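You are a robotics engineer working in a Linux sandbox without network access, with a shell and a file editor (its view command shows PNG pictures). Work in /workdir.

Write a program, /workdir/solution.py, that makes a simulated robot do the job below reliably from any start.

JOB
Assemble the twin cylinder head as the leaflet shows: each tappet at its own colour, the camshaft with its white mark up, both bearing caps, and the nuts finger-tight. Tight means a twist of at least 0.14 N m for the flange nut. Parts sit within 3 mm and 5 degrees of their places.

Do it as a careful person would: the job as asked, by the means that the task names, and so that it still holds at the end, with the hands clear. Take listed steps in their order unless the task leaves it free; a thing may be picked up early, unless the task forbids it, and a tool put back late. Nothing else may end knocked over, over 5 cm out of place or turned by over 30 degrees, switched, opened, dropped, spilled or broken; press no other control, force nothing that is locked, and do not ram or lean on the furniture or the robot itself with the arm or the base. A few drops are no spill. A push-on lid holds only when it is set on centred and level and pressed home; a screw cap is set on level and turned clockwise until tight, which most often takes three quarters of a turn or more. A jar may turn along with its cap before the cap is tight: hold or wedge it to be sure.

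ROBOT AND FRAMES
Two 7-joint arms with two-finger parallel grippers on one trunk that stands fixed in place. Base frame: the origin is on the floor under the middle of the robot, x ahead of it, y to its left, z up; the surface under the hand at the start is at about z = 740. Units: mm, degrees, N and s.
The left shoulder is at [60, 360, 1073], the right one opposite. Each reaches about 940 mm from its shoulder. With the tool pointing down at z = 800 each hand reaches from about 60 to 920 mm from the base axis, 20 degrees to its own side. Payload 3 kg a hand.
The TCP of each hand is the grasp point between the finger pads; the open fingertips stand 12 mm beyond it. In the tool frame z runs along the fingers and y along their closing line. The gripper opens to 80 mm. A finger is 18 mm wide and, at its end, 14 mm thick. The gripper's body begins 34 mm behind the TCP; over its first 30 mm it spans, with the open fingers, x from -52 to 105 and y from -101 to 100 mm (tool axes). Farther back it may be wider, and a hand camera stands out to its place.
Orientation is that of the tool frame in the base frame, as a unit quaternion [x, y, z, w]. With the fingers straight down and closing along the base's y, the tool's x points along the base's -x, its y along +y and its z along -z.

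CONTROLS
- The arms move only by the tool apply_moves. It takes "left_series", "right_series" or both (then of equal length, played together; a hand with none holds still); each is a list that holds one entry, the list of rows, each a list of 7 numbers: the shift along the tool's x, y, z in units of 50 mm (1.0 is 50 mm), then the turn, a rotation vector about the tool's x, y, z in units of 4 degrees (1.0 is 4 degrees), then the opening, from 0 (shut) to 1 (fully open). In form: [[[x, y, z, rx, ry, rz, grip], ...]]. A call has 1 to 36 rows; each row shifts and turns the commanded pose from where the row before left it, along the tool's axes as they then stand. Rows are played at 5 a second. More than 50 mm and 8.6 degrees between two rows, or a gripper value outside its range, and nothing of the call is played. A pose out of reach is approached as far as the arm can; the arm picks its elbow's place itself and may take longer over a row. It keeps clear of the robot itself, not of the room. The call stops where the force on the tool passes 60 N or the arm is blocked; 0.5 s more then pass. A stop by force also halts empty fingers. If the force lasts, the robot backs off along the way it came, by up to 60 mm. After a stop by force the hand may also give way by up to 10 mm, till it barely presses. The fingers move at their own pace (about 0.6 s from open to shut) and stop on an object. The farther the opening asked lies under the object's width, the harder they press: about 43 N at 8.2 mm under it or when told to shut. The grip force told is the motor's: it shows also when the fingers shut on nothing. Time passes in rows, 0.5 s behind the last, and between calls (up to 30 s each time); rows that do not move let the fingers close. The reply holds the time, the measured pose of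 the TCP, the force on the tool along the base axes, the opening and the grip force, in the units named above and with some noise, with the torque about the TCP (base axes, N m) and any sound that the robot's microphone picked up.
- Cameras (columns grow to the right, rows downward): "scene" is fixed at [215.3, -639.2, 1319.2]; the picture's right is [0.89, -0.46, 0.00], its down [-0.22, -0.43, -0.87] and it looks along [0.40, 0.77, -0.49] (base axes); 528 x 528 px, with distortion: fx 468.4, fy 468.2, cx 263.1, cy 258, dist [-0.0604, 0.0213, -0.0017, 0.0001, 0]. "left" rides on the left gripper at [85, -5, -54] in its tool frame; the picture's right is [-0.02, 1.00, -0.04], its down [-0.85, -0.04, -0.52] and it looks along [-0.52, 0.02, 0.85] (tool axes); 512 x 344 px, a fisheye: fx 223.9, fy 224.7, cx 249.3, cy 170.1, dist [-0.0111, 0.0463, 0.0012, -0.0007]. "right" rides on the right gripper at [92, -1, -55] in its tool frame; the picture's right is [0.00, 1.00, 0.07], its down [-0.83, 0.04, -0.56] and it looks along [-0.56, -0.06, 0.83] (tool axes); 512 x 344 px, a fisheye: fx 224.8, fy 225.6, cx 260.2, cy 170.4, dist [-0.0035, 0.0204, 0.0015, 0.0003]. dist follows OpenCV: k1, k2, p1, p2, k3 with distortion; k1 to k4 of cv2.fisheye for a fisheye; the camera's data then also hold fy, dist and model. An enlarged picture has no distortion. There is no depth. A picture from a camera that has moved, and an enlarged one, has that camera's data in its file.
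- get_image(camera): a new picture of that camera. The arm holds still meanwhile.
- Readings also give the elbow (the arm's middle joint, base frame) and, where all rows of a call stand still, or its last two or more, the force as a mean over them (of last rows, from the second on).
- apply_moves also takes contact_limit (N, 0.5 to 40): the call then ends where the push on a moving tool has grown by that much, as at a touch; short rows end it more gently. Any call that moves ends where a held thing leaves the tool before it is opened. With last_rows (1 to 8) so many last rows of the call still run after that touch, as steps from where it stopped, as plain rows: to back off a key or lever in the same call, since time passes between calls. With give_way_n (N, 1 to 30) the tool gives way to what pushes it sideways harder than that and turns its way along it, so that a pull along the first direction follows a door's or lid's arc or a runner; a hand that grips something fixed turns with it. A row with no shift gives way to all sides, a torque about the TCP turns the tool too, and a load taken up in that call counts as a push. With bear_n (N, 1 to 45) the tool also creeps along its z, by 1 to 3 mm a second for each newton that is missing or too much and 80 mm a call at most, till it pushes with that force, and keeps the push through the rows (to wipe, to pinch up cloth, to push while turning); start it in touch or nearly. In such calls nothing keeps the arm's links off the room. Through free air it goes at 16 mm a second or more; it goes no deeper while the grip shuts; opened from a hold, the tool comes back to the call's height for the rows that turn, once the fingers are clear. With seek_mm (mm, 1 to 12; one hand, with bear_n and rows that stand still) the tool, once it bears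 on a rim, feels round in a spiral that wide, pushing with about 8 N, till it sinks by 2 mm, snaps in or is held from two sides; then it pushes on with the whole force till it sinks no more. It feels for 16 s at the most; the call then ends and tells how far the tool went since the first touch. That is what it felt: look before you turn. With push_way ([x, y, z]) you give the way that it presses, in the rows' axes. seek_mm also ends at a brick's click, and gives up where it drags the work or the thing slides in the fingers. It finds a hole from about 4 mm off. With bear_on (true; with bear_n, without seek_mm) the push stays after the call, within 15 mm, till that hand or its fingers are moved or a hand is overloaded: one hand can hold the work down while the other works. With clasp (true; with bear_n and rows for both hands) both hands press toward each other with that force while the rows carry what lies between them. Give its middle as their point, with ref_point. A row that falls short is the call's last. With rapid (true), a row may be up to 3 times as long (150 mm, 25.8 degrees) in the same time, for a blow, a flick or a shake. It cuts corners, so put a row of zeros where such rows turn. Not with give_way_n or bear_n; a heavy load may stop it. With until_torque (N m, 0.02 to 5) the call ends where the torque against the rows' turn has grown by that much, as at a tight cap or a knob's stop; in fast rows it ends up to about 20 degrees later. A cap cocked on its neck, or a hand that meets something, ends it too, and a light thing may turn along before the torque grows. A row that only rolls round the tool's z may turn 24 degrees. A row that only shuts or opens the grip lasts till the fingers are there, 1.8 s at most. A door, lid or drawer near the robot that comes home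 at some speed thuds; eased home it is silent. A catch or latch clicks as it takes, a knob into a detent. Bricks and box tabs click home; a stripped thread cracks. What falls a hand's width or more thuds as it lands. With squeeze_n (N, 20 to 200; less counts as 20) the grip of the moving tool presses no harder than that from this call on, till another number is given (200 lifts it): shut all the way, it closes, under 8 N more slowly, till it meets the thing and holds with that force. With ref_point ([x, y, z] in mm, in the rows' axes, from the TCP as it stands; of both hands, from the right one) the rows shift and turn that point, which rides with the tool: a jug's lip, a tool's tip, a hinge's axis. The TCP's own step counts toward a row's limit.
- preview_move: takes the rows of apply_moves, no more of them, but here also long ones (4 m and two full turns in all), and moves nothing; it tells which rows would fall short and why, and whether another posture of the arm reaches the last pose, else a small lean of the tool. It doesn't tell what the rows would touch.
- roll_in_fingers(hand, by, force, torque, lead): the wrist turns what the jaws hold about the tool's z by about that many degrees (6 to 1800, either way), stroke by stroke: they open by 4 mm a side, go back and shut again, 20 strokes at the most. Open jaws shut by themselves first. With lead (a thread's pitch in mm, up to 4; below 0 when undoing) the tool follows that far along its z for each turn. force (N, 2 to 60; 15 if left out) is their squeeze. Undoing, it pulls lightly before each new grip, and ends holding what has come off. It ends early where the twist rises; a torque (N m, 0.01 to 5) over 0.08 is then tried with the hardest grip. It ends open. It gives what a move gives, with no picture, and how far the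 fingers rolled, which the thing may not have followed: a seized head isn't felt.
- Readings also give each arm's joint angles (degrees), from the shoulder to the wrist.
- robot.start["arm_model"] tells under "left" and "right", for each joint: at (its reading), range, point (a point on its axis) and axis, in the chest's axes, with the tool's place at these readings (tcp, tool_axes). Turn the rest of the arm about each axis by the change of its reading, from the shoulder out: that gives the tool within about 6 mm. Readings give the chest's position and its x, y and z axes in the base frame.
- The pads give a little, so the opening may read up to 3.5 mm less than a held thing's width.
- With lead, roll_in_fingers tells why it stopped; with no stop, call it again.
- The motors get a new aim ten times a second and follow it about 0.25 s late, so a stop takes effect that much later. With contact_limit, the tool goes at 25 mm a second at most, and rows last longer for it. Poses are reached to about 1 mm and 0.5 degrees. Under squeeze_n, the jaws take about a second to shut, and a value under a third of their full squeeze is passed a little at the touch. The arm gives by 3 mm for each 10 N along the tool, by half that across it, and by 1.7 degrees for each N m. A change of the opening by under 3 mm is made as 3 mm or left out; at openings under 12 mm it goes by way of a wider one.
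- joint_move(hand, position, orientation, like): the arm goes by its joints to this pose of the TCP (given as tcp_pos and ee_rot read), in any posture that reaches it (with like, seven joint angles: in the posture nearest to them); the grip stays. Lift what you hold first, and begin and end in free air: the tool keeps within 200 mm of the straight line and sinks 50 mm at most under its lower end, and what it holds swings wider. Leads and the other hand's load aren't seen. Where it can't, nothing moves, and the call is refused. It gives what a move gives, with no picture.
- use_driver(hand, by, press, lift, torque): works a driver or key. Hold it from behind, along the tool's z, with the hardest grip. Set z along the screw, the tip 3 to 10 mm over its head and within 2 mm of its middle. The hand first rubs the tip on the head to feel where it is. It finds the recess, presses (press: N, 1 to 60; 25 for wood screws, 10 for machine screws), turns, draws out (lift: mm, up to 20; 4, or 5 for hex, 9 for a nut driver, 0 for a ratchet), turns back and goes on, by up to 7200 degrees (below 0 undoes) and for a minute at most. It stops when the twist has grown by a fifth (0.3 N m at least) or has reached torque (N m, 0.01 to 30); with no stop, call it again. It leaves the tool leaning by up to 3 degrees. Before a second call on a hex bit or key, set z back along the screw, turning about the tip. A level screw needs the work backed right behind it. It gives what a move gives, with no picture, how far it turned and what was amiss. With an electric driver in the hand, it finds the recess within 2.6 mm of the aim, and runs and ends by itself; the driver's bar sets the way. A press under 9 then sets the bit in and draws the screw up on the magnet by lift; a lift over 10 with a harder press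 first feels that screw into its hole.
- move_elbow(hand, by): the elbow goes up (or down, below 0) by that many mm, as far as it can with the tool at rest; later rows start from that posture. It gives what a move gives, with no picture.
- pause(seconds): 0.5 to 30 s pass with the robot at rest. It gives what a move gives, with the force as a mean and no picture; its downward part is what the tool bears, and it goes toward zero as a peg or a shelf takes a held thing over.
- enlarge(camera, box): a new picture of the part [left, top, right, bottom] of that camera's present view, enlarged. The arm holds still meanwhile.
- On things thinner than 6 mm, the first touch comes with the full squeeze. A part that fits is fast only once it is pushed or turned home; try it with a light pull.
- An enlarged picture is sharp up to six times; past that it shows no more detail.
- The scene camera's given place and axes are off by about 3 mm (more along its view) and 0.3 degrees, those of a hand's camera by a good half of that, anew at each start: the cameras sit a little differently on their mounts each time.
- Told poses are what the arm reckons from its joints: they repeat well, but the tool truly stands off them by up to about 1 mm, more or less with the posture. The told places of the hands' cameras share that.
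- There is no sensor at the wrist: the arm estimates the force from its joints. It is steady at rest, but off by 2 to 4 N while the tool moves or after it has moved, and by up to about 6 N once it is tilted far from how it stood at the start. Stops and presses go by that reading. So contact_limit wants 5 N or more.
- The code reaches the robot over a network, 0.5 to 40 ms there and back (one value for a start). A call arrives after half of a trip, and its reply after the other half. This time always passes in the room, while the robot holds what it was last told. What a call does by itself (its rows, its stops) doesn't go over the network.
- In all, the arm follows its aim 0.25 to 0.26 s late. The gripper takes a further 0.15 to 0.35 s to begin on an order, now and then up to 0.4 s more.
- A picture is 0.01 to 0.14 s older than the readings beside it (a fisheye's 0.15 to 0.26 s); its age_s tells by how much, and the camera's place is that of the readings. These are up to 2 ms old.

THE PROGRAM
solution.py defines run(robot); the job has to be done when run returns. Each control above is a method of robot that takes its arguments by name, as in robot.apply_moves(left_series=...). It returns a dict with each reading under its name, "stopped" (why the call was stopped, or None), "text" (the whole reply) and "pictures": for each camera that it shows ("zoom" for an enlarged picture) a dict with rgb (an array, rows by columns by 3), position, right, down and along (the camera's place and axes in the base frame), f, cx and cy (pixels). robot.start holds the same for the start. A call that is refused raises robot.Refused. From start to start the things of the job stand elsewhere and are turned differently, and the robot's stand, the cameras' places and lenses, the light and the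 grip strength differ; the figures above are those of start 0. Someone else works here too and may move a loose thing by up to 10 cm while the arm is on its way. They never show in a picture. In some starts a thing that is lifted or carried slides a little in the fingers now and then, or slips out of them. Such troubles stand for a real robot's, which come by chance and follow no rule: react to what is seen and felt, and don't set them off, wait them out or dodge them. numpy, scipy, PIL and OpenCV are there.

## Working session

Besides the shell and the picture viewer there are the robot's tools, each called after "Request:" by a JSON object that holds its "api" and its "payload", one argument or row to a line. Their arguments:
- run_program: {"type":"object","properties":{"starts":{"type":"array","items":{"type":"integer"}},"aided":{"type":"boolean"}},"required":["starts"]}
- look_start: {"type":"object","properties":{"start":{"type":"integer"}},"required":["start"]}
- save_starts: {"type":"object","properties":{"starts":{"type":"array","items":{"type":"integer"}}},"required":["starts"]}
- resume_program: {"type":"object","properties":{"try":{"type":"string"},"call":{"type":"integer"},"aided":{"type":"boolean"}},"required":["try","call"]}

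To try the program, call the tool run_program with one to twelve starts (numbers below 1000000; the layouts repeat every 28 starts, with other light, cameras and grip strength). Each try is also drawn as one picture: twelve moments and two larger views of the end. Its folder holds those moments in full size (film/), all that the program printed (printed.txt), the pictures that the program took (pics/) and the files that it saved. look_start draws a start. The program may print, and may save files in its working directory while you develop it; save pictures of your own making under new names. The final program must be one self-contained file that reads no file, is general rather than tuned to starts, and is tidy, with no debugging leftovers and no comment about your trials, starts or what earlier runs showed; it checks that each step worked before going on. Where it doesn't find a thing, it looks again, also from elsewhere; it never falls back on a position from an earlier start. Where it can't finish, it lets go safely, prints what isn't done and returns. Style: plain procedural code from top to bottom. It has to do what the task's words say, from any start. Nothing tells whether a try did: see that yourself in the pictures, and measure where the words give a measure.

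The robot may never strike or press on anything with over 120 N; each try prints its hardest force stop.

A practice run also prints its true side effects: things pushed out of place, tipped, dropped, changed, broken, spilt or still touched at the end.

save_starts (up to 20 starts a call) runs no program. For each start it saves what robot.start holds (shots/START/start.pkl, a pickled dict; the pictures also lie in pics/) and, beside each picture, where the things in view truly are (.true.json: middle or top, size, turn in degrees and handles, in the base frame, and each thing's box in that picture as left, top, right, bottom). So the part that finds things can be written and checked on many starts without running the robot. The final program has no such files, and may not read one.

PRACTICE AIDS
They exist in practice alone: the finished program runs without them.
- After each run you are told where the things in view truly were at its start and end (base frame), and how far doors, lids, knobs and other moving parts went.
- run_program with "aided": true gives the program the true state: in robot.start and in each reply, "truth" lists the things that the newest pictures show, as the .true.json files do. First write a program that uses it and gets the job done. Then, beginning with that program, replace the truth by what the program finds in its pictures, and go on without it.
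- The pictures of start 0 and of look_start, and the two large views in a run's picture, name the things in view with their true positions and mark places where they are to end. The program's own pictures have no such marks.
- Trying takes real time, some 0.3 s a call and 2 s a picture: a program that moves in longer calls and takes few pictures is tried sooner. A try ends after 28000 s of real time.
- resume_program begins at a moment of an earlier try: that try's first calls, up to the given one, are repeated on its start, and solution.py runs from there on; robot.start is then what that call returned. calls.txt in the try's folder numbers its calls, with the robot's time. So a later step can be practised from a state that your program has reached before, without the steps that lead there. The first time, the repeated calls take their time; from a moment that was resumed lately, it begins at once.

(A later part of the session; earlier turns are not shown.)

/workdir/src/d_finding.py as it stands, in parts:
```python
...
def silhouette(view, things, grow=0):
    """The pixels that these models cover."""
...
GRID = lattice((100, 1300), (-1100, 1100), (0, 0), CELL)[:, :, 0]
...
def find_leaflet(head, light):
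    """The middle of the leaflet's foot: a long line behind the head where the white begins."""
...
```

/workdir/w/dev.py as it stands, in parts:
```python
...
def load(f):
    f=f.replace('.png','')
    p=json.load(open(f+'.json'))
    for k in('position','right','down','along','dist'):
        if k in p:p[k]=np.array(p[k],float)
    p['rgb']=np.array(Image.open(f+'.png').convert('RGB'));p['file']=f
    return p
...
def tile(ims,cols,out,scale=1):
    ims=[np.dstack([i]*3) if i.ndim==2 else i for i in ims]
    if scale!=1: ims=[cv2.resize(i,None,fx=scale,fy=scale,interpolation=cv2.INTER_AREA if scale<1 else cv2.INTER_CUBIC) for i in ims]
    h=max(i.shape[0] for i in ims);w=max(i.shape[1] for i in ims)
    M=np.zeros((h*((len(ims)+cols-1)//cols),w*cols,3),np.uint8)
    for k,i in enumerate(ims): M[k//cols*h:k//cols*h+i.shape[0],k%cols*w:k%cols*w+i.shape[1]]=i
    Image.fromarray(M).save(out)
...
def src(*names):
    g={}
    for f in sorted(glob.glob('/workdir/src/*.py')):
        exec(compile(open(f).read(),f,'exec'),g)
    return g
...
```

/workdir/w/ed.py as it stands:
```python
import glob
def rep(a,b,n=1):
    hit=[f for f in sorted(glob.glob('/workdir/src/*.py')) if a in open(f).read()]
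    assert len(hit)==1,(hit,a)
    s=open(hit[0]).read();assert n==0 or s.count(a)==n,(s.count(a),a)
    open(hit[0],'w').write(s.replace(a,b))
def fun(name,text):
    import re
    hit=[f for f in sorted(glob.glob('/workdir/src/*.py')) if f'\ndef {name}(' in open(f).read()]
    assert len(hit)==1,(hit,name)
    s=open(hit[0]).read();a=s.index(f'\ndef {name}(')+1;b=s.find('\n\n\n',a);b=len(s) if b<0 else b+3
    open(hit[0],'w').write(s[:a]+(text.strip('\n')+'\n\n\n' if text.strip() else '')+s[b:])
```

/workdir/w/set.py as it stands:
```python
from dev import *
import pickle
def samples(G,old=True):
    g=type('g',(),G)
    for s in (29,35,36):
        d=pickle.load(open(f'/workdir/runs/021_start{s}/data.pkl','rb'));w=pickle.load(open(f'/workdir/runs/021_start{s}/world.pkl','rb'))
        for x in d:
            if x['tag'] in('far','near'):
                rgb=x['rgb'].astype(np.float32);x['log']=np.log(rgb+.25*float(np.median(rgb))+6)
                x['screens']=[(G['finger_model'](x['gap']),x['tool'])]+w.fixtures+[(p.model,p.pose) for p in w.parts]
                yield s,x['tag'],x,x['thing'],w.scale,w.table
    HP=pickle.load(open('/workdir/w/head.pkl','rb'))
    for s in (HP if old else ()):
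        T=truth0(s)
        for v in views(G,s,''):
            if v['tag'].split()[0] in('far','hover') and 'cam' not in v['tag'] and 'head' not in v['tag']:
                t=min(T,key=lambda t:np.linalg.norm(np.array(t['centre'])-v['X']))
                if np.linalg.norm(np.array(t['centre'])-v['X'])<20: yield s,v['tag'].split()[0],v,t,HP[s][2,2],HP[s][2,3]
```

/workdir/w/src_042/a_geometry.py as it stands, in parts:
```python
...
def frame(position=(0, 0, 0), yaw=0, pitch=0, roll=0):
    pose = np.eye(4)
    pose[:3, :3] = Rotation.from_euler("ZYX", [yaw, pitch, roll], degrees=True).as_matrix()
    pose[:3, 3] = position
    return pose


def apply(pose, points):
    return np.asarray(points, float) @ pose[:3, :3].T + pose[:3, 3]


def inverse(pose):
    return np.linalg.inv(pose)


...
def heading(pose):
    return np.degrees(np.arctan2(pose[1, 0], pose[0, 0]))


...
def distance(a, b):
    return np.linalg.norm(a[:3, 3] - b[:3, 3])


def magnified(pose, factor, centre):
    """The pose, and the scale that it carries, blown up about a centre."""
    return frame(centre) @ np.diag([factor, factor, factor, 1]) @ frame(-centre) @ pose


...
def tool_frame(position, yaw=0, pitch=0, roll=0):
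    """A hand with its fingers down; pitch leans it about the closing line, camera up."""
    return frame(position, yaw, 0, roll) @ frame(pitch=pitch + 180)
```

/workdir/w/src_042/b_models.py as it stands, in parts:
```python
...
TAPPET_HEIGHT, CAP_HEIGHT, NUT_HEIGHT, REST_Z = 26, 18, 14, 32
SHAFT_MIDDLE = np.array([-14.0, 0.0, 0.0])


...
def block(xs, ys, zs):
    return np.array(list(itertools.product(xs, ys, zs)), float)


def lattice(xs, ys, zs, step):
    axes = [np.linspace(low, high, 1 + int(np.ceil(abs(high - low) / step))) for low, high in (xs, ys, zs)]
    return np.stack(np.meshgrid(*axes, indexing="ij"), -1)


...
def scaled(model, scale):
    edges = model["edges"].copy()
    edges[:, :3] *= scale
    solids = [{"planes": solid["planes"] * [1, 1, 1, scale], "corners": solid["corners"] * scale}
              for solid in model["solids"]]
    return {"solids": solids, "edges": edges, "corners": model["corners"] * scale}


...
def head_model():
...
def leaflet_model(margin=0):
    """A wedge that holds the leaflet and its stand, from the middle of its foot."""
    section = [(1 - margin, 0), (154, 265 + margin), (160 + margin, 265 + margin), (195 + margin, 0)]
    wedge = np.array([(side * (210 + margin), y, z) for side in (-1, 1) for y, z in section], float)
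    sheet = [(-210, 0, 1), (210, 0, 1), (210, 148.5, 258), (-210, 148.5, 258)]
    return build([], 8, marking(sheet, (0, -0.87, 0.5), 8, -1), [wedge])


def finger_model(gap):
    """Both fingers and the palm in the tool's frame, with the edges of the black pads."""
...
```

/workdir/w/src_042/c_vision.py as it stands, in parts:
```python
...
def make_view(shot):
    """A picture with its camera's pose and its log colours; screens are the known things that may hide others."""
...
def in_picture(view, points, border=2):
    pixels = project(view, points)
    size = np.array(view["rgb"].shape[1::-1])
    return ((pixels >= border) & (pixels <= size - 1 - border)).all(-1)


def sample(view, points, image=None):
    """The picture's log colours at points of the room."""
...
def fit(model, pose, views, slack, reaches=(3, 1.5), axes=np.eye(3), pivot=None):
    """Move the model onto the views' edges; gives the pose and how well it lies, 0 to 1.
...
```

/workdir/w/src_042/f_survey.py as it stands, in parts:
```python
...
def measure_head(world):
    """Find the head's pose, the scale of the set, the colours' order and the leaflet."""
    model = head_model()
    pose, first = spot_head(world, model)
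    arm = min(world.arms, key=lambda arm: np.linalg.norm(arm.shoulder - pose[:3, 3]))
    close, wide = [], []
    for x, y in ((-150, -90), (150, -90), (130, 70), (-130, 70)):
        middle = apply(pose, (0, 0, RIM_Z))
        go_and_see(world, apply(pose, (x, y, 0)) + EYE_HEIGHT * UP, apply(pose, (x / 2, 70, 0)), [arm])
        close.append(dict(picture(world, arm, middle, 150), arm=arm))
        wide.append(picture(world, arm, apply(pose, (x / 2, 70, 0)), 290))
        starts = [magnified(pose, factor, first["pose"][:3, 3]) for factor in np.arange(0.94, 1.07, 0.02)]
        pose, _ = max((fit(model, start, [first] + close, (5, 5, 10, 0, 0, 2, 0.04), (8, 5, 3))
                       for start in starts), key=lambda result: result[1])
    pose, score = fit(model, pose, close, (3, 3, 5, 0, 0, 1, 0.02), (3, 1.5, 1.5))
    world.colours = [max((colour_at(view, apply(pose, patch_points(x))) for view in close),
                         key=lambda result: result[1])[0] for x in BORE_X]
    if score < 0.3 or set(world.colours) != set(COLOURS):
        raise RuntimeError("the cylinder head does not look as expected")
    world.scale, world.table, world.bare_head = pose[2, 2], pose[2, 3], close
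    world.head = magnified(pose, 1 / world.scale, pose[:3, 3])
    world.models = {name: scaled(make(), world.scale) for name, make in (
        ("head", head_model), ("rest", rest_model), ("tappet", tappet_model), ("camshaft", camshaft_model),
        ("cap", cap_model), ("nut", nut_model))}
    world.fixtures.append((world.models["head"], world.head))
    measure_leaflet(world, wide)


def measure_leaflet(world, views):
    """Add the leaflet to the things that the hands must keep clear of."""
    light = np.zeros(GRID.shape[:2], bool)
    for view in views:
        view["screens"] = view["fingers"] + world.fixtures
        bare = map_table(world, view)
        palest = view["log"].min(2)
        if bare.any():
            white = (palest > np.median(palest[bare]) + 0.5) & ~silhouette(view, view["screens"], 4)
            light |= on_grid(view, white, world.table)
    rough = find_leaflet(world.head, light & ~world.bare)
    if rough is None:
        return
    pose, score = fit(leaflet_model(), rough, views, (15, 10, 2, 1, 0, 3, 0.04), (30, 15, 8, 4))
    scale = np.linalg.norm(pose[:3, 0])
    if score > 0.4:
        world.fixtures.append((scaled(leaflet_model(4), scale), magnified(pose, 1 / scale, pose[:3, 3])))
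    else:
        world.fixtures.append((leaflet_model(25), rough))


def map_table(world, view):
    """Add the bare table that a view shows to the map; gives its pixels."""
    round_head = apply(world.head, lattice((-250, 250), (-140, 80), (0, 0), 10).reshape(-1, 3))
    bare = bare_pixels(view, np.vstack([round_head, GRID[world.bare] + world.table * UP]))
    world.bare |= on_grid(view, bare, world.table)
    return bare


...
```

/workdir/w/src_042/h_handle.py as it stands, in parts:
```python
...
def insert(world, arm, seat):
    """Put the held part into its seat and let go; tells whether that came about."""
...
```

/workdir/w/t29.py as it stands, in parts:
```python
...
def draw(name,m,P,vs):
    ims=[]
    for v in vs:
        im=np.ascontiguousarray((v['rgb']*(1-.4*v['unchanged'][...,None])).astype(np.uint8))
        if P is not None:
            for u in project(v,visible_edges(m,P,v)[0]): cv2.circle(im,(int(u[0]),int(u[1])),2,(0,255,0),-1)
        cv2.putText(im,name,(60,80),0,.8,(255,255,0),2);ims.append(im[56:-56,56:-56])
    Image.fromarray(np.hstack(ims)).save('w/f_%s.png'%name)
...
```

```bash
cd /workdir && cat w/dev.py w/debug.py w/quick.py w/x4.py w/mont.py; cd runs/042_start18/pics; rm -f /workdir/w/m.png; python3 /workdir/w/mont.py /workdir/w/m.png 3 0.7 000_scene.png 018_zoom.png 022_zoom.png 027_zoom.png 032_zoom.png 011_zoom.png
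```

```text
import json,glob,numpy as np,cv2,sys
sys.path.insert(0,'/workdir/w')
from PIL import Image
from base import proj,Rot
np.set_printoptions(precision=2,suppress=True,linewidth=170)
def load(f):
    f=f.replace('.png','')
    p=json.load(open(f+'.json'))
    for k in('position','right','down','along','dist'):
        if k in p:p[k]=np.array(p[k],float)
    p['rgb']=np.array(Image.open(f+'.png').convert('RGB'));p['file']=f
    return p
def loads(pat): return [load(f) for f in sorted(glob.glob(pat))]
def ray(p,uv):
    uv=np.asarray(uv,float)
    x=(uv[...,0]-p['cx'])/p['f'];y=(uv[...,1]-p['cy'])/p.get('fy',p['f'])
    d=x[...,None]*p['right']+y[...,None]*p['down']+p['along']
    return d/np.linalg.norm(d,axis=-1,keepdims=True)
def tri(obs):
    A=np.zeros((3,3));b=np.zeros(3)
    for p,uv in obs:
        d=ray(p,uv);M=np.eye(3)-np.outer(d,d);A+=M;b+=M@p['position']
    X=np.linalg.solve(A,b)
    return X,np.array([np.linalg.norm(proj(p,X)-uv) for p,uv in obs])
def rect(p,o,ex,ey,xr,yr,res):
    xs=np.arange(xr[0],xr[1],res);ys=np.arange(yr[0],yr[1],res)
    X=np.asarray(o)+xs[None,:,None]*np.asarray(ex)+ys[:,None,None]*np.asarray(ey)
    uv=proj(p,X).astype(np.float32)
    return cv2.remap(p['rgb'],uv[...,0],uv[...,1],cv2.INTER_CUBIC)
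def grid(im,xr,yr,res,st=10):
    im=im.copy();o=im.copy()
    for x in np.arange(np.ceil(xr[0]/st)*st,xr[1],st):
        u=int(round((x-xr[0])/res));cv2.line(o,(u,0),(u,im.shape[0]),(0,255,255),1);cv2.putText(im,'%d'%x,(u+1,10),0,.35,(255,255,0));cv2.putText(o,'%d'%x,(u+1,10),0,.35,(255,255,0))
    for y in np.arange(np.ceil(yr[0]/st)*st,yr[1],st):
        v=int(round((y-yr[0])/res));cv2.line(o,(0,v),(im.shape[1],v),(0,255,255),1);cv2.putText(im,'%d'%y,(0,v-1),0,.35,(255,255,0));cv2.putText(o,'%d'%y,(0,v-1),0,.35,(255,255,0))
    return cv2.addWeighted(im,.75,o,.25,0)
def tile(ims,cols,out,scale=1):
    ims=[np.dstack([i]*3) if i.ndim==2 else i for i in ims]
    if scale!=1: ims=[cv2.resize(i,None,fx=scale,fy=scale,interpolation=cv2.INTER_AREA if scale<1 else cv2.INTER_CUBIC) for i in ims]
    h=max(i.shape[0] for i in ims);w=max(i.shape[1] for i in ims)
    M=np.zeros((h*((len(ims)+cols-1)//cols),w*cols,3),np.uint8)
    for k,i in enumerate(ims): M[k//cols*h:k//cols*h+i.shape[0],k%cols*w:k%cols*w+i.shape[1]]=i
    Image.fromarray(M).save(out)
def logged(run,pat=''):
    L=json.load(open(run+'/log.json'));F=sorted(f for f in glob.glob(run+'/pics/*.png') if '/000_' not in f)
    out=[]
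    for l,f in zip(L,F):
        if l['tag'].startswith(pat) if not pat.endswith('$') else l['tag']==pat[:-1]:
            p=load(f);p.update(l);out.append(p)
    assert len(L)==len(F),(len(L),len(F))
    return out
def src(*names):
    g={}
    for f in sorted(glob.glob('/workdir/src/*.py')):
        exec(compile(open(f).read(),f,'exec'),g)
    return g
def draw(G,view,items,scale=1):
    im=cv2.resize(np.clip(view['rgb']*(100/max(30,np.median(view['rgb'].max(2))))if np.median(view['rgb'].max(2))<100 else view['rgb'],0,255).astype(np.uint8),None,fx=scale,fy=scale,interpolation=cv2.INTER_CUBIC if scale>=1 else cv2.INTER_AREA)
    for m,T in items:
        P,_,_,pol=G['visible_edges'](m,T,view)
        for (u,v),s in zip((G['project'](view,P)+.5)*scale-.5,pol):
            cv2.circle(im,(int(u*8),int(v*8)),8,(255,0,255) if s else (0,255,0),-1,cv2.LINE_AA,3)
    return im
def tool(p):
    T=np.eye(4);T[:3,:3]=Rot.from_quat(p['q']).as_matrix();T[:3,3]=p['p'];return T
def views(G,s,pat,run='011'):
    import pickle
    CAL=pickle.load(open('/workdir/w/cal.pkl','rb'));out=[]
    for p in logged(f'/workdir/runs/{run}_start{s}',pat):
        v=G['make_view'](p);M,T=CAL[s,p['h']]
        W=v['pose']@np.linalg.inv(M);v['pose']=W@np.linalg.inv(T)@M
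        v['screens']=[(G['finger_model'](p['gap']),W)];v['tool']=W
        v.update({k:p[k] for k in('tag','truth','h','X','gap')});out.append(v)
    return out
def truth0(s):
    T={}
    for l in json.load(open(f'/workdir/runs/011_start{s}/log.json')):
        if l['tag']=='survey':
            for t in l['truth']:T[t['name'],round(t['centre'][0]/3),round(t['centre'][1]/3)]=t
    return list(T.values())


# ================================================================ development wrappers
import time as _time, pickle as _pickle, os as _os, traceback as _tb
from PIL import Image as _Image
np.set_printoptions(precision=2, suppress=True, linewidth=200)
_D = dict(n=0, calls=0, t=0, truth=[], world=None, depth=0, pics=0, t0=_time.time(), reply={}, events=[])
def _log(*a):
    with open('debug.txt', 'a') as f: print('%4d %5.0f' % (_D['calls'], _D['t']), '  ' * _D['depth'], *a, file=f)
def _fmt(x):
    if isinstance(x, np.ndarray) and x.shape == (4, 4):
        return 'P(%s y%.1f t%.1f)' % (x[:3, 3].round(1), np.degrees(np.arctan2(-x[0,1],x[1,1])), angle_between(x[:3, 2], UP))
    if isinstance(x, np.ndarray): return str(x.round(2)) if x.size < 8 else 'arr'
    if isinstance(x, SimpleNamespace):
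        if hasattr(x, 'arms'): _D['world'] = x; return ''
        if hasattr(x, 'hand'): return x.hand
        if hasattr(x, 'poses'): return 'seat' + (str(x.poses[0][:3, 3].round(1)) if _D['depth'] == 0 else '')
        if hasattr(x, 'checked'): return '%s %s w%.1f c%.1f' % (x.arm.hand, _fmt(x.tool), x.opening, x.cost)
        return '{' + ' '.join(_fmt(v) for k, v in vars(x).items() if k not in ('model','views')) + '}'
    if isinstance(x, dict): return ''
    if isinstance(x, (list, tuple)): return '(' + ','.join(_fmt(v) for v in x[:4]) + ')'
    if isinstance(x, (float, np.floating)): return '%.2f' % x
    return str(x)
def _trace(name, pre=True):
    if name not in globals(): return
    f = globals()[name]
    def g(*a, **k):
        s = name + ' ' + ' '.join(_fmt(v) for v in a) + ''.join(' %s=%s' % (n, _fmt(v)) for n, v in k.items()); t = _time.process_time()
        if pre: _log(s)
        _D['depth'] += 1
        try: r = f(*a, **k)
        finally: _D['depth'] -= 1
        if name == 'locate_head': _log('  head off', apply(r, a[2].poses[0][:3, 3]) - a[2].poses[0][:3, 3], Rotation.from_matrix(r[:3, :3]).as_rotvec(degrees=True), [round(b[2], 2) for b in _last[-1]['best'].values()]); return r
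        _log(('<' + name) if pre else s, '->', _fmt(r), '[%.1fs]' % (_time.process_time() - t) if _time.process_time() - t > 1 else '')
        if name in _EVENT and (r is None or r is False): _D['events'].append('%s@%d' % (name, _D['calls']))
        return r
    globals()[name] = g
_EVENT = ('pick', 'sits_well', 'tighten', 'travel', 'line_up', 'lower_in', 'look_again', 'measure_held')
for _n in ('inspect align_camshaft measure_head survey go_and_see install pick insert set_down tighten line_up lower_in sits_well search_head press_home').split(): _trace(_n)
for _n in ('find_head find_leaflet identify fit_camshaft find_long_thing travel look_again measure_held locate_head forget seat_error plan_grip').split(): _trace(_n, False)
_fit = fit; _picture = picture; _last = []
def picture(*a, **k):
    _flush()
    v = _picture(*a, **k); v['id'] = _D['calls']; v['best'] = {}; _last.append(v)
    if _D.get('keep'): _pickle.dump({k: x for k, x in v.items() if k in ('f','fy','cx','cy','pose','tool','fisheye')} | dict(truth=_D['truth'], gap=a[1].gap), open('v%04d.pkl' % v['id'], 'wb'))
    return v
def fit(model, pose, views, *a, **k):
    r = _fit(model, pose, views, *a, **k)
    for v in views:
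        key = len(model['edges'])
        if 'best' in v and r[1] >= v['best'].get(key, (0, 0, 0.2))[2]: v['best'][key] = (model, r[0], r[1], v['pose'], list(v['screens']))
    return r
_note = note
def note(arm, reply, resync=False):
    aim = arm.aim; r = _note(arm, reply, resync)
    if not r and not reply['stopped'] and not resync: _log('  ! short', arm.hand, (arm.tool - aim)[:3, 3], round(turn_between(arm.tool, aim), 1), reply[arm.hand + '_joint angles'], reply['text'].split('chest axes')[-1].split('\n')[1:])
    return r
_sf = set_fingers
def set_fingers(arm, o):
    _sf(arm, o)
    if o == 0: _log('  shut', arm.gap, _D['reply'][arm.hand + '_finger_force'])
_refit = refit
def refit(part, pose, views, slack, axes=np.eye(3)):
    r = _refit(part, pose, views, slack, axes); b = views[0].get('best', {}).get(len(part.model['edges']), (0, 0, 0))[2]
    _log('  refit', part.kind, '%.2f' % b, None if r is None else ((r - pose)[:3, 3] @ axes, Rotation.from_matrix(r[:3, :3] @ pose[:3, :3].T).as_rotvec(degrees=True) @ axes).__repr__().replace('array', '').replace(' ', ''))
    return r
def _flush(keep=3):
    while len(_last) > keep:
        v = _last.pop(0); im = np.ascontiguousarray(v['rgb']).copy()
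        for j, (m, T, s, P, sc) in enumerate(v['best'].values()):
            w = dict(v, pose=P, screens=sc); c = [(0, 255, 0), (255, 0, 255), (0, 255, 255)][j % 3]
            for u in project(w, visible_edges(m, T, w)[0]): cv2.circle(im, (int(u[0] * 8), int(u[1] * 8)), 7, c, -1, cv2.LINE_AA, 3)
            cv2.putText(im, '%.2f' % s, (70 + 60 * j, 18), 0, .6, c, 2)
        cv2.putText(im, '%d' % v['id'], (2, 18), 0, .6, (255, 255, 0), 2)
        _Image.fromarray(im).save('o%04d.jpg' % v['id'], quality=80)
class _Robot:
    def __init__(self, r): self._r = r
    def __getattr__(self, n):
        x = getattr(self._r, n)
        if n in ('start', 'Refused'): return x
        def g(**k):
            if n == 'apply_moves' and '_hook' in globals(): _hook(self._r, k)
            r = x(**k); _D['calls'] += 1; _D['t'] = r.get('time_s', _D['t']); _D['truth'] = r.get('truth', _D['truth'])
            h = k.get('hand') or ('left' if 'left_series' in k else 'right')
            if h + '_joint angles' in r:
                _D['reply'] = r
                with open('joints.txt', 'a') as f: print([_D['calls'], n, h, r[h + '_joint angles'], r[h + '_elbow'], r[h + '_tcp_pos'], r[h + '_ee_rot']], file=f)
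            if n == 'preview_move':
                if any('fall short' in q for q in r): _log('  preview:', r['text'][:230].replace('\n', ' '))
            elif n not in ('enlarge', 'get_image') and (r['stopped'] or n != 'apply_moves' or (len(k) > 1 and k.get('contact_limit') != 9)):
                _log('  *', n, {a: b for a, b in k.items() if 'series' not in a}, r[h + '_tcp_pos'], 'F', r[h + '_contact_force'], 'gap', r[h + '_finger_gap'], r['text'].split('chest axes')[-1].split('\n')[1:])
            elif 'heard' in r['text']: _log('  * heard', r['text'].split('heard')[1][:60])
            return r
        return g
_assemble = assemble
def assemble(world):
    try: _assemble(world)
    except Exception: _log(_tb.format_exc()); raise
_run = run
def run(robot):
    try: _run(_Robot(robot))
    except Exception as e: print(''.join(_tb.format_exception(e)[-2:])[-300:]); _log(_tb.format_exc())
    finally:
        _flush(0); w = _D['world']
        if w is not None and hasattr(w, 'head'):
            if _D['truth']:
                T = [t for c in ('scene', 'left', 'right') for t in robot.get_image(camera=c).get('truth', [])]
                T = {(t['name'], tuple(t['centre'])): t for t in _D['truth'] + T if t['name'] != 'leaflet'}; E = {}
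                for t in T.values():
                    kind = t['name'].split()[-1]; c = np.array(t['centre'])
                    P = [apply(s.poses[0], (-14 * w.scale * (kind == 'camshaft'), 0, 0)) for s in w.seats if s.kind == kind and (s.colour or '') in t['name']]
                    if P: E.setdefault(kind, []).append((min(np.linalg.norm(p - c) for p in P), t['tilt']))
                print('TRUE', *['%s%d %.1f/%d' % (k[:3], len(e), *np.max(e, 0)) for k, e in E.items()])
            _log('head', _fmt(w.head), w.scale, [_fmt(p) for _, p in w.fixtures[1:]])
            for p in w.parts: _log(_fmt(p), (apply(inverse(w.head), p.pose[:3, 3]) / w.scale).round(1))
            _Image.fromarray((w.bare[::-1, ::-1] * 255).astype(np.uint8)).save('bare.png')
            for a in w.arms: a.robot = None; a.lens = {k: v for k, v in a.lens.items() if k != 'log'}
            w.bare_head = [{k: x for k, x in v.items() if k not in ('log', 'best')} for v in w.bare_head]
            _pickle.dump(w, open('world.pkl', 'wb'))
        print('real %.0f cpu %.0f' % (_time.time() - _D['t0'], _time.process_time()), *_D['events'])


def tighten(world, arm, nut, seat):
    e = seat_error(world, arm, nut, seat)
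    if e is None: forget(world, nut)
    return e is not None
_is_home = is_home
def is_home(e): return _is_home(e) or (e is not None and _tb.extract_stack()[-2].name == 'inspect' and 5 < e[0] < 10)
def retighten(world): pass


def _drop_on_head(world, seat, rng):
    arm = None
    while arm is None: arm = pick(world, loose_parts(world, seat), seat)
    part = arm.part
    goal = plan_seating(world, arm, part, arm.held, seat)[1] @ inverse(arm.held)
    way, _ = route(world, arm, shifted(goal, (ENTRY[seat.kind] + 12) * UP))
    over = [i for i, p in enumerate(way) if (abs(apply(inverse(world.head), p[:3, 3])[:2]) < (140, 80)).all() and distance(at_height(p, 0), at_height(goal, 0)) > 8]
    k = rng.choice(over); play(arm, way[:k + 1] + [way[k]])
    arm.part = None; set_fingers(arm, arm.gap + 6); arm.robot.pause(seconds=2); forget(world, part); _log('FORCED DROP', part.kind)
    move(arm, shifted(arm.aim, 30 * UP))
_install = install
def install(world, seat):
    rng = _D.setdefault('rng', np.random.default_rng(int(world.head[0, 3] * 100)))
    if rng.random() < dict(tappet=.45, camshaft=0, cap=.3, nut=.2)[seat.kind]: _drop_on_head(world, seat, rng)
    _install(world, seat)
    if seat is world.seats[6]:
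        s = world.seats[4]; arm = pick(world, [s.part], s)
        if arm:
            pose = arm.tool @ arm.held; move(arm, pose @ frame(roll=rng.choice([-12, 8])) @ inverse(pose) @ arm.aim, 1, contact_limit=20); let_go(arm); _log('FORCED ROLL')
import sys
from PIL import Image
def mont(files,out,cols,scale=1.0):
    ims=[Image.open(f).convert('RGB') for f in files]
    w=int(max(i.width for i in ims)*scale);h=int(max(i.height for i in ims)*scale)
    rows=(len(ims)+cols-1)//cols
    M=Image.new('RGB',(w*cols,h*rows))
    for k,i in enumerate(ims):
        M.paste(i.resize((int(i.width*scale),int(i.height*scale)),Image.LANCZOS),((k%cols)*w,(k//cols)*h))
    M.save(out)
if __name__=='__main__':
    mont(sys.argv[4:],sys.argv[1],int(sys.argv[2]),float(sys.argv[3]))
```

View /workdir/w/m.png

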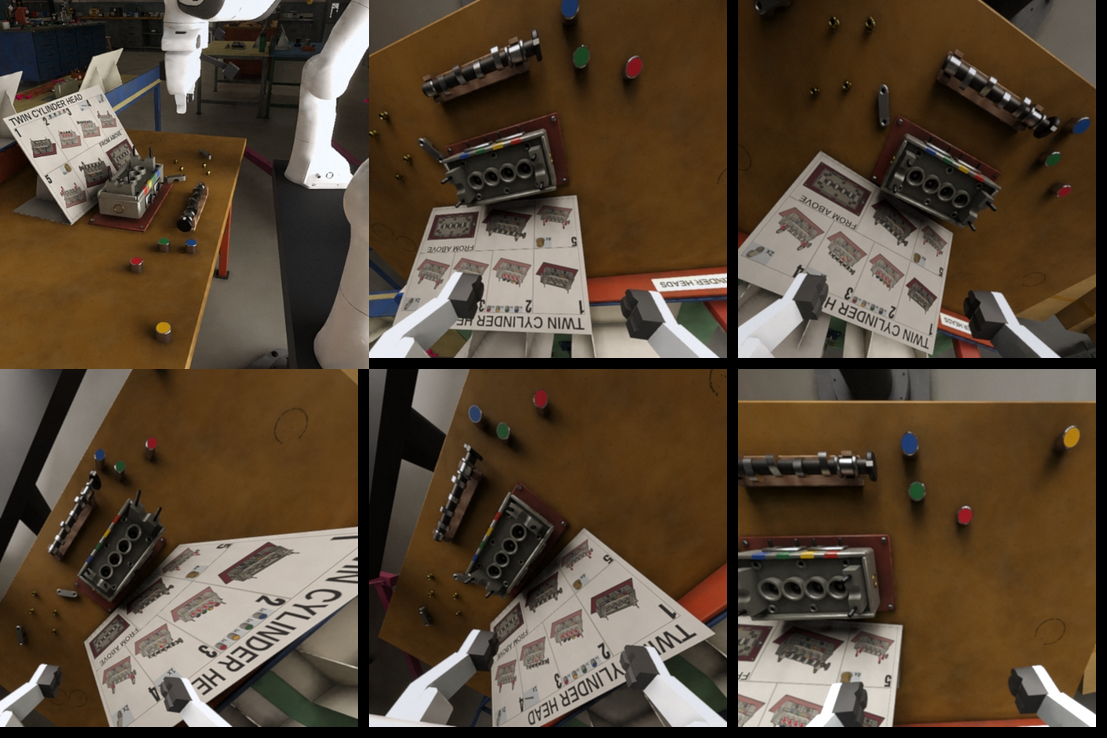

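```bash
cd /workdir && head -20 runs/042_start18/calls.txt | cut -c1-200; cat runs/042_start18/pics/018_zoom.json; cat runs/042_start18/pics/001_left.json; ls -d runs/03[0-9]_* runs/04* | wc -l; ls -d runs/03[3-9]_* | tr '\n' ' '; df -h /workdir | tail -1
```

```text
1 0.0 s get_image
2 0.1 s get_image
3 1.2 s apply_moves
4 1.2 s enlarge
5 2.4 s apply_moves
6 2.4 s enlarge
7 5.8 s apply_moves
8 5.8 s preview_move
9 8.6 s apply_moves
10 8.6 s enlarge
11 14.2 s apply_moves
12 14.3 s preview_move
13 21.0 s apply_moves
14 21.0 s enlarge
15 21.1 s enlarge
16 21.9 s preview_move
17 24.8 s apply_moves
18 24.8 s enlarge
19 24.9 s enlarge
20 26.1 s preview_move
{"position": [502.3, 72.5, 1172.9], "right": [0.3208, 0.9423, -0.0953], "down": [0.8086, -0.22, 0.5457], "along": [0.4933, -0.2521, -0.8325], "f": 239.8, "cx": 240.5, "cy": 313.5, "age_s": 0.241}{"position": [318.2, 41.3, 1129.8], "right": [0.0625, 0.9966, 0.0536], "down": [0.7943, -0.0821, 0.602], "along": [0.6043, 0.005, -0.7967], "f": 233.5, "cx": 260.4, "cy": 172.4, "fy": 234.3, "dist": [-0.0335, 0.0415, 0.0009, 0.0007], "model": "fisheye", "age_s": 0.213}77
runs/033_start140 runs/033_start142 runs/033_start145 runs/033_start148 runs/033_start150 runs/033_start151 runs/033_start152 runs/033_start153 runs/034_start140 runs/035_start140 runs/036_start148 runs/036_start152 runs/036_start168 runs/036_start169 runs/036_start170 runs/036_start171 runs/036_start172 runs/036_start174 runs/037_start148 runs/037_start173 runs/037_start175 runs/037_start176 runs/038_start177 runs/038_start178 runs/038_start179 runs/038_start180 runs/038_start181 runs/038_start196 runs/038_start197 runs/038_start198 runs/038_start199 runs/038_start200 runs/038_start201 runs/038_start202 runs/039_start198 /dev/vda        252G   12G   70G  15% /
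```

```bash
cd /workdir && cat > w/t41.py <<'EOF'
# replay measure_head offline; cache the wide views for the leaflet finder
from set import *
import os,re
G=src(); globals().update(G)
runs=sorted(glob.glob('runs/03[6-8]_*'))+sorted(glob.glob('runs/04[0-3]_*'))
out={}
for r in runs[int(sys.argv[1])::2]:
    F=sorted(glob.glob(r+'/pics/*_zoom.png'),key=lambda f:int(os.path.basename(f).split('_')[0]))[:22]
    V=[make_view(load(f)) for f in F]
    first=[make_view(load(r+'/pics/000_%s.png'%h)) for h in('left','right')]
    V=[v for v in V if min(distance(v['pose'],q['pose']) for q in first)>3]
    mount=frame((88,-3,-54)); mount[:3,:3]=tool_frame((0,0,0))[:3,:3].T@first[0]['pose'][:3,:3]
    it=iter(V); got=[]
    def pic(world,arm,point,radius,without=None):
        v=next(it); v['tool']=v['pose']@inverse(mount); v['fingers']=[(finger_model(80),v['tool'])]; v['screens']=v['fingers']+world.fixtures; got.append(v); return v
    G['picture']=pic; G['go_and_see']=lambda *a:None
    keep={}
    G['measure_leaflet']=lambda w,views:keep.update(views=views)
    w=SimpleNamespace(arms=[SimpleNamespace(shoulder=np.zeros(3),part=None)],table=740.,bare=np.zeros(GRID.shape[:2],bool),fixtures=[],parts=[])
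    try: G['measure_head'](w)
    except Exception as e: print(r,'ERR',repr(e)); continue
    out[r]=(w.head,w.scale,w.table,[{k:x for k,x in v.items() if k not in('log','screens')} for v in keep['views']])
    print(r,int(r.split('start')[1])%28,w.head[:3,3],round(heading(w.head),1),round(w.scale,3),flush=True)
pickle.dump(out,open('w/wide%s.pkl'%sys.argv[1],'wb'))
EOF
(python3 w/t41.py 0 > w/o0.txt 2>&1 & python3 w/t41.py 1 > w/o1.txt 2>&1; wait); cat w/o0.txt w/o1.txt | sort -k2,2n | awk '!s[$2]++ || /ERR/' | cut -c6-90; cat w/o0.txt w/o1.txt | wc -l
```

```text
036_start168 0 [671.38 102.82 747.05] -95.0 1.026
038_start181 ERR RuntimeError('the cylinder head does not look as expected')
036_start169 1 [691.47 132.17 732.88] -79.0 1.003
036_start170 2 [609.71 -38.42 742.83] -96.1 0.947
036_start171 3 [729.8  155.19 748.94] -89.5 0.922
036_start172 4 [520.52 -49.14 736.57] -95.2 1.029
037_start173 5 [576.55 -93.65 737.33] -96.9 1.056
036_start174 6 [ 617.05 -384.65  734.61] -120.9 1.018
037_start175 7 [721.21 -10.03 730.92] -95.1 1.085
036_start148 8 [586.2  118.48 738.66] -87.1 0.981
038_start177 9 [683.93 260.7  730.16] -77.4 0.979
038_start178 10 [728.73 187.15 732.83] -76.4 0.965
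038_start179 11 [598.53 271.66 734.54] -77.1 0.929
036_start152 12 [620.86  44.38 751.23] -90.4 0.973
042_start14 14 [596.4  -54.58 748.25] -98.1 0.998
042_start15 15 [591.75 115.38 731.74] -91.8 0.942
042_start16 16 [755.52 -80.89 739.76] -104.4 0.946
042_start17 17 [723.35 -33.   740.49] -94.5 0.992
042_start18 18 [577.11 -72.37 751.13] -93.8 0.934
042_start19 19 [ 692.74 -226.94  746.18] -104.8 0.975
042_start20 20 [724.38 203.49 737.68] -85.4 1.062
042_start21 21 [674.23  54.03 735.73] -90.0 1.013
042_start22 22 [ 645.08 -136.24  750.86] -98.3 0.99
042_start23 23 [601.86 214.97 732.72] -79.7 0.966
042_start24 24 [757.76  18.93 734.29] -99.8 0.954
042_start25 25 [609.72  66.64 731.53] -90.9 0.945
46
```

```bash
cd /workdir && python3 - <<'EOF'
import sys; sys.path.insert(0,'w')
from ed import *
fun('find_leaflet','''def find_leaflet(head, views, shades):
    """The leaflet's pose, scale included, and how well it fits; shades are 1 where white and -1 on the table."""
    sheet, rim = (apply(frame(roll=LEAFLET_SLOPE), points.reshape(-1, 3)) for points in (
        lattice((-195, 195), (15, 282), (0, 0), 50), block((-230, 230), range(0, 300, 40), (0,))))
    feet = apply(head, lattice((-500, 500), (60, 460), (0, 0), 20).reshape(-1, 3))
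    guesses = []
    for yaw in heading(head) + np.arange(-40, 41, 4):
        inside, outside = (feet[:, None] + apply(frame(yaw=yaw), points) for points in (sheet, rim))
        match = sum((sample(view, inside, shade)[..., 0] * in_picture(view, inside)).mean(1)
                    - 0.3 * (sample(view, outside, shade)[..., 0] * in_picture(view, outside)).mean(1)
                    for view, shade in zip(views, shades))
        guesses.append((match.max(), frame(feet[match.argmax()], yaw)))
    model = leaflet_model()
    return max((fit(model, pose, views, (15, 10, 2, 1, 0, 3, 0.04), (20, 15, 8, 4))
                for _, pose in sorted(guesses, key=lambda guess: -guess[0])[:5]), key=lambda result: result[1])
''')
fun('measure_leaflet','''def measure_leaflet(world, views):
    """Add the leaflet to the things that the hands must keep clear of, with a wide margin if it shows badly."""
    shades = []
    for view in views:
        view["screens"] = view["fingers"] + world.fixtures
        bare, palest = map_table(world, view), view["log"].min(2)
        white = palest > np.median(palest[bare] if bare.any() else palest) + 0.5
        shade = np.where(bare, -1, white & ~silhouette(view, view["screens"], 4))
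        shades.append(cv2.GaussianBlur(shade.astype(np.float32), (0, 0), 4))
    pose, score = find_leaflet(world.head, views, shades)
    scale = np.linalg.norm(pose[:3, 0])
    if score > 0.25:
        model = scaled(leaflet_model(4 if score > 0.4 else 25), scale)
        world.fixtures.append((model, magnified(pose, 1 / scale, pose[:3, 3])))
''')
rep('SHAFT_MIDDLE = np.array([-14.0, 0.0, 0.0])','SHAFT_MIDDLE = np.array([-14.0, 0.0, 0.0])\nLEAFLET_SLOPE = 60')
EOF
cat > w/t42.py <<'EOF'
from set import *
import time
G=src(); globals().update(G)
W={**pickle.load(open('w/wide0.pkl','rb')),**pickle.load(open('w/wide1.pkl','rb'))}
res={}
f0=G['find_leaflet']
def f(*a):
    r=f0(*a); res['r']=r; return r
G['find_leaflet']=f
ims=[];seen=set()
for r in sorted(W,key=lambda r:int(r.split('start')[1])%28):
    head,scale,table,V=W[r]
    for v in V:
        rgb=v['rgb'].astype(np.float32); v['log']=np.log(rgb+.25*float(np.median(rgb))+6)
    w=SimpleNamespace(head=head,table=table,bare=np.zeros(GRID.shape[:2],bool),fixtures=[(scaled(head_model(),scale),head)],parts=[])
    t=time.time();G['measure_leaflet'](w,V); p,s=res['r']; q=inverse(head)@p; L=int(r.split('start')[1])%28
    print(r[5:],L,'%.2f'%s,q[:3,3].round(0),round(heading(q),1),round(np.linalg.norm(p[:3,0]),2),'%.1fs'%(time.time()-t))
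    if L not in seen: ims.append(draw(G,V[0],[(leaflet_model(),p)],.42));seen.add(L)
tile(ims,7,'w/m.png')
EOF
rm -f w/m.png; python3 w/t42.py
```

```text
036_start168 0 0.74 [ 96. 246.  -1.] -6.0 0.96 0.9s
038_start196 0 0.58 [ 96. 257.   0.] -5.3 0.99 0.8s
038_start197 1 0.81 [-12. 187.   1.] -4.0 1.06 0.9s
036_start169 1 0.74 [-13. 188.   1.] -4.1 1.06 0.9s
036_start170 2 0.68 [ 72. 235.  -0.] 3.2 1.05 0.9s
038_start198 2 0.71 [ 72. 235.   1.] 3.3 1.04 0.9s
038_start199 3 0.81 [168. 150.  -1.] -6.4 0.95 0.9s
036_start171 3 0.84 [166. 148.  -1.] -6.5 0.95 0.9s
036_start172 4 0.66 [146. 206.  -0.] -6.4 1.02 0.8s
038_start200 4 0.75 [145. 209.  -2.] -6.8 1.03 0.9s
038_start201 5 0.63 [ 37. 171.   2.] 14.4 0.99 0.9s
037_start173 5 0.63 [ 38. 171.  -0.] 14.2 1.0 0.9s
036_start174 6 0.65 [ 28. 221.  -0.] 13.1 1.03 0.9s
038_start202 6 0.72 [ 28. 215.  -2.] 13.0 1.01 0.9s
037_start175 7 0.78 [ 62. 167.   0.] 8.1 1.03 0.9s
040_start203 7 0.69 [ 63. 166.   1.] 8.4 1.02 0.9s
036_start148 8 0.71 [ -5. 153.   0.] -13.2 1.02 0.9s
037_start148 8 0.70 [ -6. 154.  -0.] -13.2 1.03 0.9s
041_start204 8 0.80 [ -6. 152.   0.] -13.1 1.01 0.9s
037_start176 8 0.75 [ -5. 152.   1.] -13.0 1.02 0.9s
040_start204 8 0.80 [ -5. 152.   1.] -13.1 1.01 0.9s
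038_start177 9 0.79 [ 30. 215.   1.] -11.6 1.05 0.9s
040_start205 9 0.71 [ 29. 213.  -0.] -11.4 1.04 0.9s
038_start178 10 0.78 [-31. 132.   2.] 7.4 1.07 1.0s
040_start206 10 0.79 [-30. 130.   3.] 7.6 1.05 0.9s
041_start206 10 0.78 [-30. 131.   2.] 7.4 1.06 0.9s
038_start179 11 0.76 [ -8. 120.   0.] 3.1 1.0 0.9s
036_start152 12 0.79 [ -4. 206.  -1.] 2.1 1.05 1.0s
038_start180 12 0.83 [ -5. 206.   0.] 2.3 1.05 1.0s
042_start14 14 0.65 [-49. 160.   3.] -7.4 0.96 0.9s
042_start15 15 0.82 [-76. 189.   1.] -7.9 0.97 0.9s
042_start16 16 0.68 [  5. 161.   1.] 16.9 1.01 0.9s
043_start16 16 0.67 [  5. 161.   2.] 16.9 1.01 0.9s
042_start17 17 0.76 [-48. 157.   1.] -4.8 0.95 0.9s
042_start18 18 0.75 [62. 92.  4.] -6.7 1.04 0.9s
043_start18 18 0.75 [62. 92.  5.] -6.7 1.03 0.9s
042_start19 19 0.73 [132. 141.   1.] -10.2 1.0 0.9s
042_start20 20 0.69 [ 21. 125.   2.] -4.1 1.07 0.9s
043_start21 21 0.75 [-58. 165.   2.] -13.5 0.96 0.9s
042_start21 21 0.75 [-58. 165.   1.] -13.4 0.96 0.9s
042_start22 22 0.16 [116. 197.   0.] 12.8 1.0 0.9s
042_start23 23 0.79 [147. 230.  -1.] -15.9 0.96 0.9s
043_start23 23 0.78 [147. 230.  -0.] -16.2 0.95 0.9s
042_start24 24 0.71 [ 90. 170.  -2.] -5.5 1.02 0.9s
042_start25 25 0.81 [183. 160.   0.] 5.1 1.01 0.9s
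```

View /workdir/w/m.png

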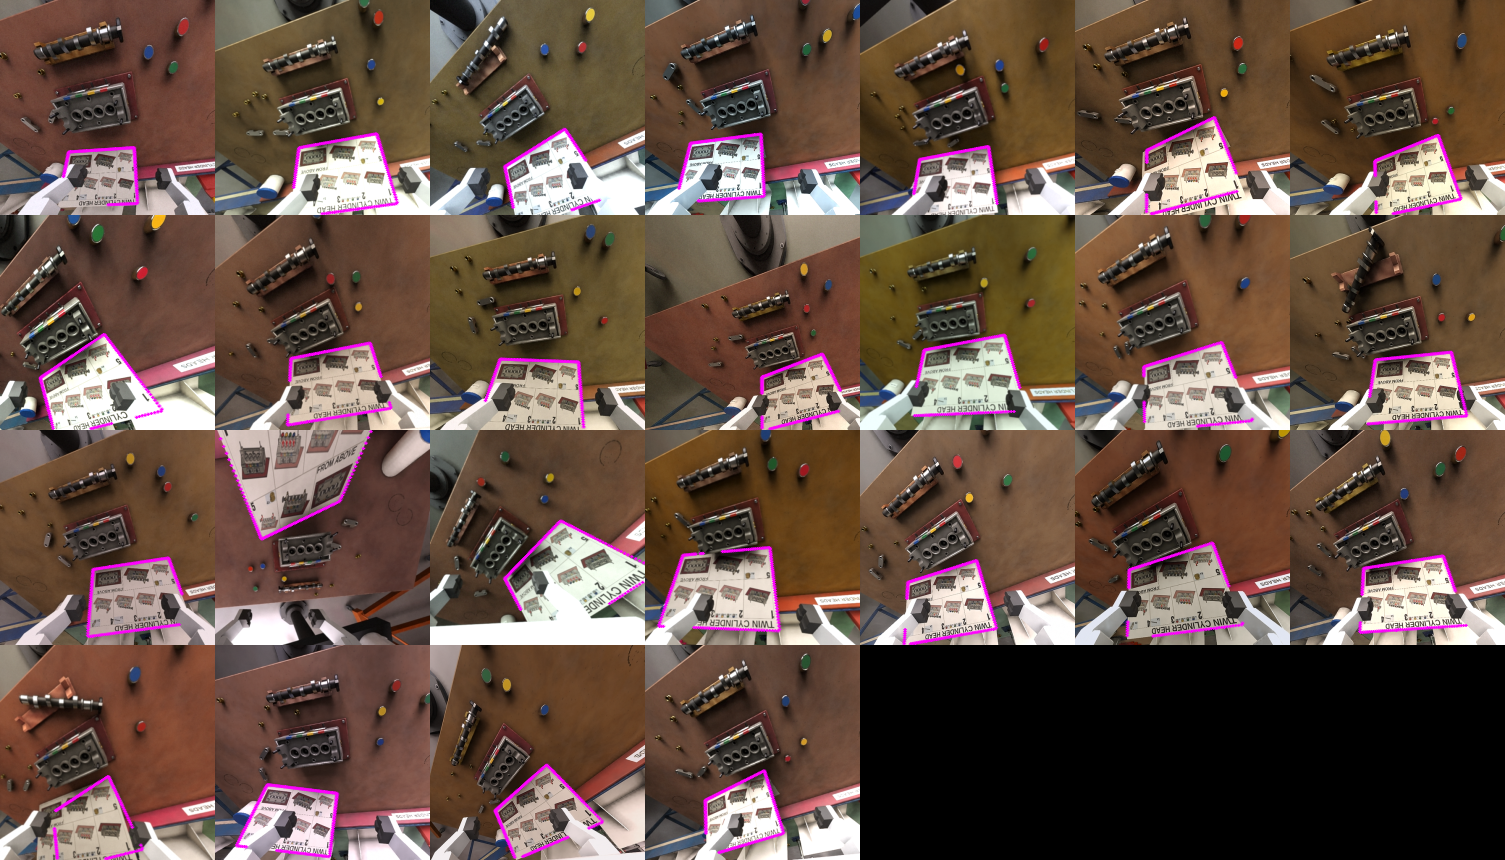

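```bash
cd /workdir && cat > w/t43.py <<'EOF'
from set import *
G=src(); globals().update(G)
W={**pickle.load(open('w/wide0.pkl','rb')),**pickle.load(open('w/wide1.pkl','rb'))}
ims=[]
def f(head,views,shades):
    ims.extend([v['rgb'] for v in views]+[((s+1)*127).astype(np.uint8) for s in shades]); return np.eye(4),0
G['find_leaflet']=f
for r in sys.argv[1:]:
    head,scale,table,V=W['runs/'+r]
    for v in V:
        rgb=v['rgb'].astype(np.float32); v['log']=np.log(rgb+.25*float(np.median(rgb))+6)
    w=SimpleNamespace(head=head,table=table,bare=np.zeros(GRID.shape[:2],bool),fixtures=[(scaled(head_model(),scale),head)],parts=[])
    G['measure_leaflet'](w,V)
tile(ims,4,'w/m.png',.55)
EOF
rm -f w/m.png; python3 w/t43.py 042_start22
```

```text
(no output)
```

View /workdir/w/m.png

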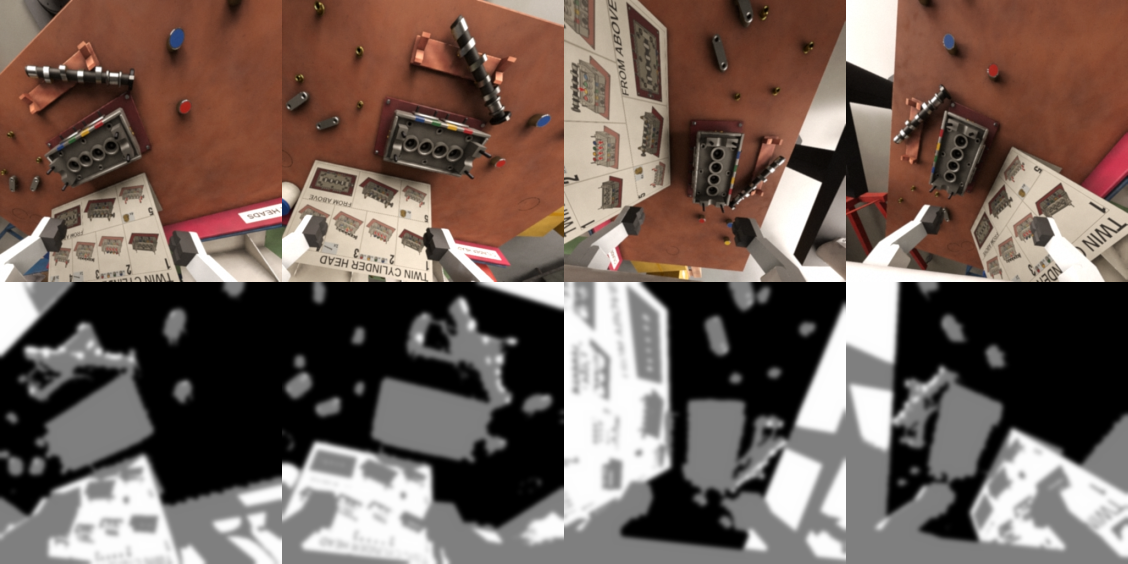

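```bash
cd /workdir && python3 - <<'EOF'
import sys; sys.path.insert(0,'w')
from ed import *
fun('find_leaflet','''def find_leaflet(head, views, shades):
    """The leaflet's pose, scale included, and how well it fits; shades are 1 where white and -1 on bare table."""
    slope = frame(roll=60)
    sheet = apply(slope, lattice((-195, 195), (15, 282), (0, 0), 50).reshape(-1, 3))
    beside = np.vstack([apply(slope, block((-235, 235), range(0, 200, 40), (0,))),
                        block(range(-200, 201, 40), (-20,), (0,))])
    feet = apply(head, lattice((-500, 500), (60, 460), (0, 0), 20).reshape(-1, 3))
    guesses = []
    for yaw in heading(head) + np.arange(-40, 41, 4):
        match = 0
        for (view, shade), (points, weight) in itertools.product(zip(views, shades), ((sheet, 1), (beside, -0.6))):
            points = feet[:, None] + apply(frame(yaw=yaw), points)
            match += weight * np.mean(sample(view, points, shade)[..., 0] * in_picture(view, points), 1)
        guesses.append((match.max(), frame(feet[match.argmax()], yaw)))
    model = leaflet_model()
    return max((fit(model, pose, views, (15, 10, 2, 1, 0, 3, 0.04), (30, 15, 8, 4))
                for _, pose in sorted(guesses, key=lambda guess: -guess[0])[:6]), key=lambda result: result[1])
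''')
rep('''        white = palest > np.median(palest[bare] if bare.any() else palest) + 0.5
''','''        white = ndimage.grey_closing(palest, 25) > np.median(palest[bare] if bare.any() else palest) + 0.5
''')
rep('\nLEAFLET_SLOPE = 60','')
EOF
python3 - <<'EOF'
import re
s=open('/workdir/w/t42.py').read()
s=s.replace("ims=[];seen","f1=G['fit']\ndef ff(*a):\n    r=f1(*a); res.setdefault('s',[]).append(round(r[1],1)); return r\nG['fit']=ff\nims=[];seen").replace("'%.1fs'%(time.time()-t))","*res.pop('s'))")
open('/workdir/w/t42.py','w').write(s)
EOF
python3 w/t42.py | awk '{n=0; for(i=NF-5;i<=NF;i++) if($i>0.5) n++; printf "%s:%s/%d(%s) ", $2,$3,n,$(NF-5)}'
```

```text
0:0.74/6(0.7) 0:0.58/6(0.6) 1:0.81/6(0.8) 1:0.74/6(0.7) 2:0.68/6(0.7) 2:0.71/6(0.7) 3:0.81/6(0.8) 3:0.84/6(0.8) 4:0.66/6(0.7) 4:0.75/6(0.7) 5:0.73/5(0.7) 5:0.78/5(0.8) 6:0.65/5(0.6) 6:0.72/5(0.7) 7:0.78/6(0.8) 7:0.69/6(0.7) 8:0.71/6(0.7) 8:0.70/6(0.7) 8:0.80/6(0.8) 8:0.75/6(0.7) 8:0.80/6(0.8) 9:0.79/5(0.8) 9:0.72/6(0.7) 10:0.78/5(0.8) 10:0.79/5(0.8) 10:0.78/5(0.8) 11:0.77/6(0.8) 12:0.79/6(0.8) 12:0.83/6(0.8) 14:0.66/6(0.6) 15:0.82/6(0.8) 16:0.68/6(0.7) 16:0.67/6(0.7) 17:0.76/6(0.8) 18:0.75/4(0.7) 18:0.75/5(0.8) 19:0.73/6(0.7) 20:0.69/4(0.7) 21:0.75/6(0.7) 21:0.75/6(0.7) 22:0.82/5(0.8) 23:0.79/6(0.8) 23:0.77/6(0.8) 24:0.71/5(0.7) 25:0.81/5(0.8) 
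```

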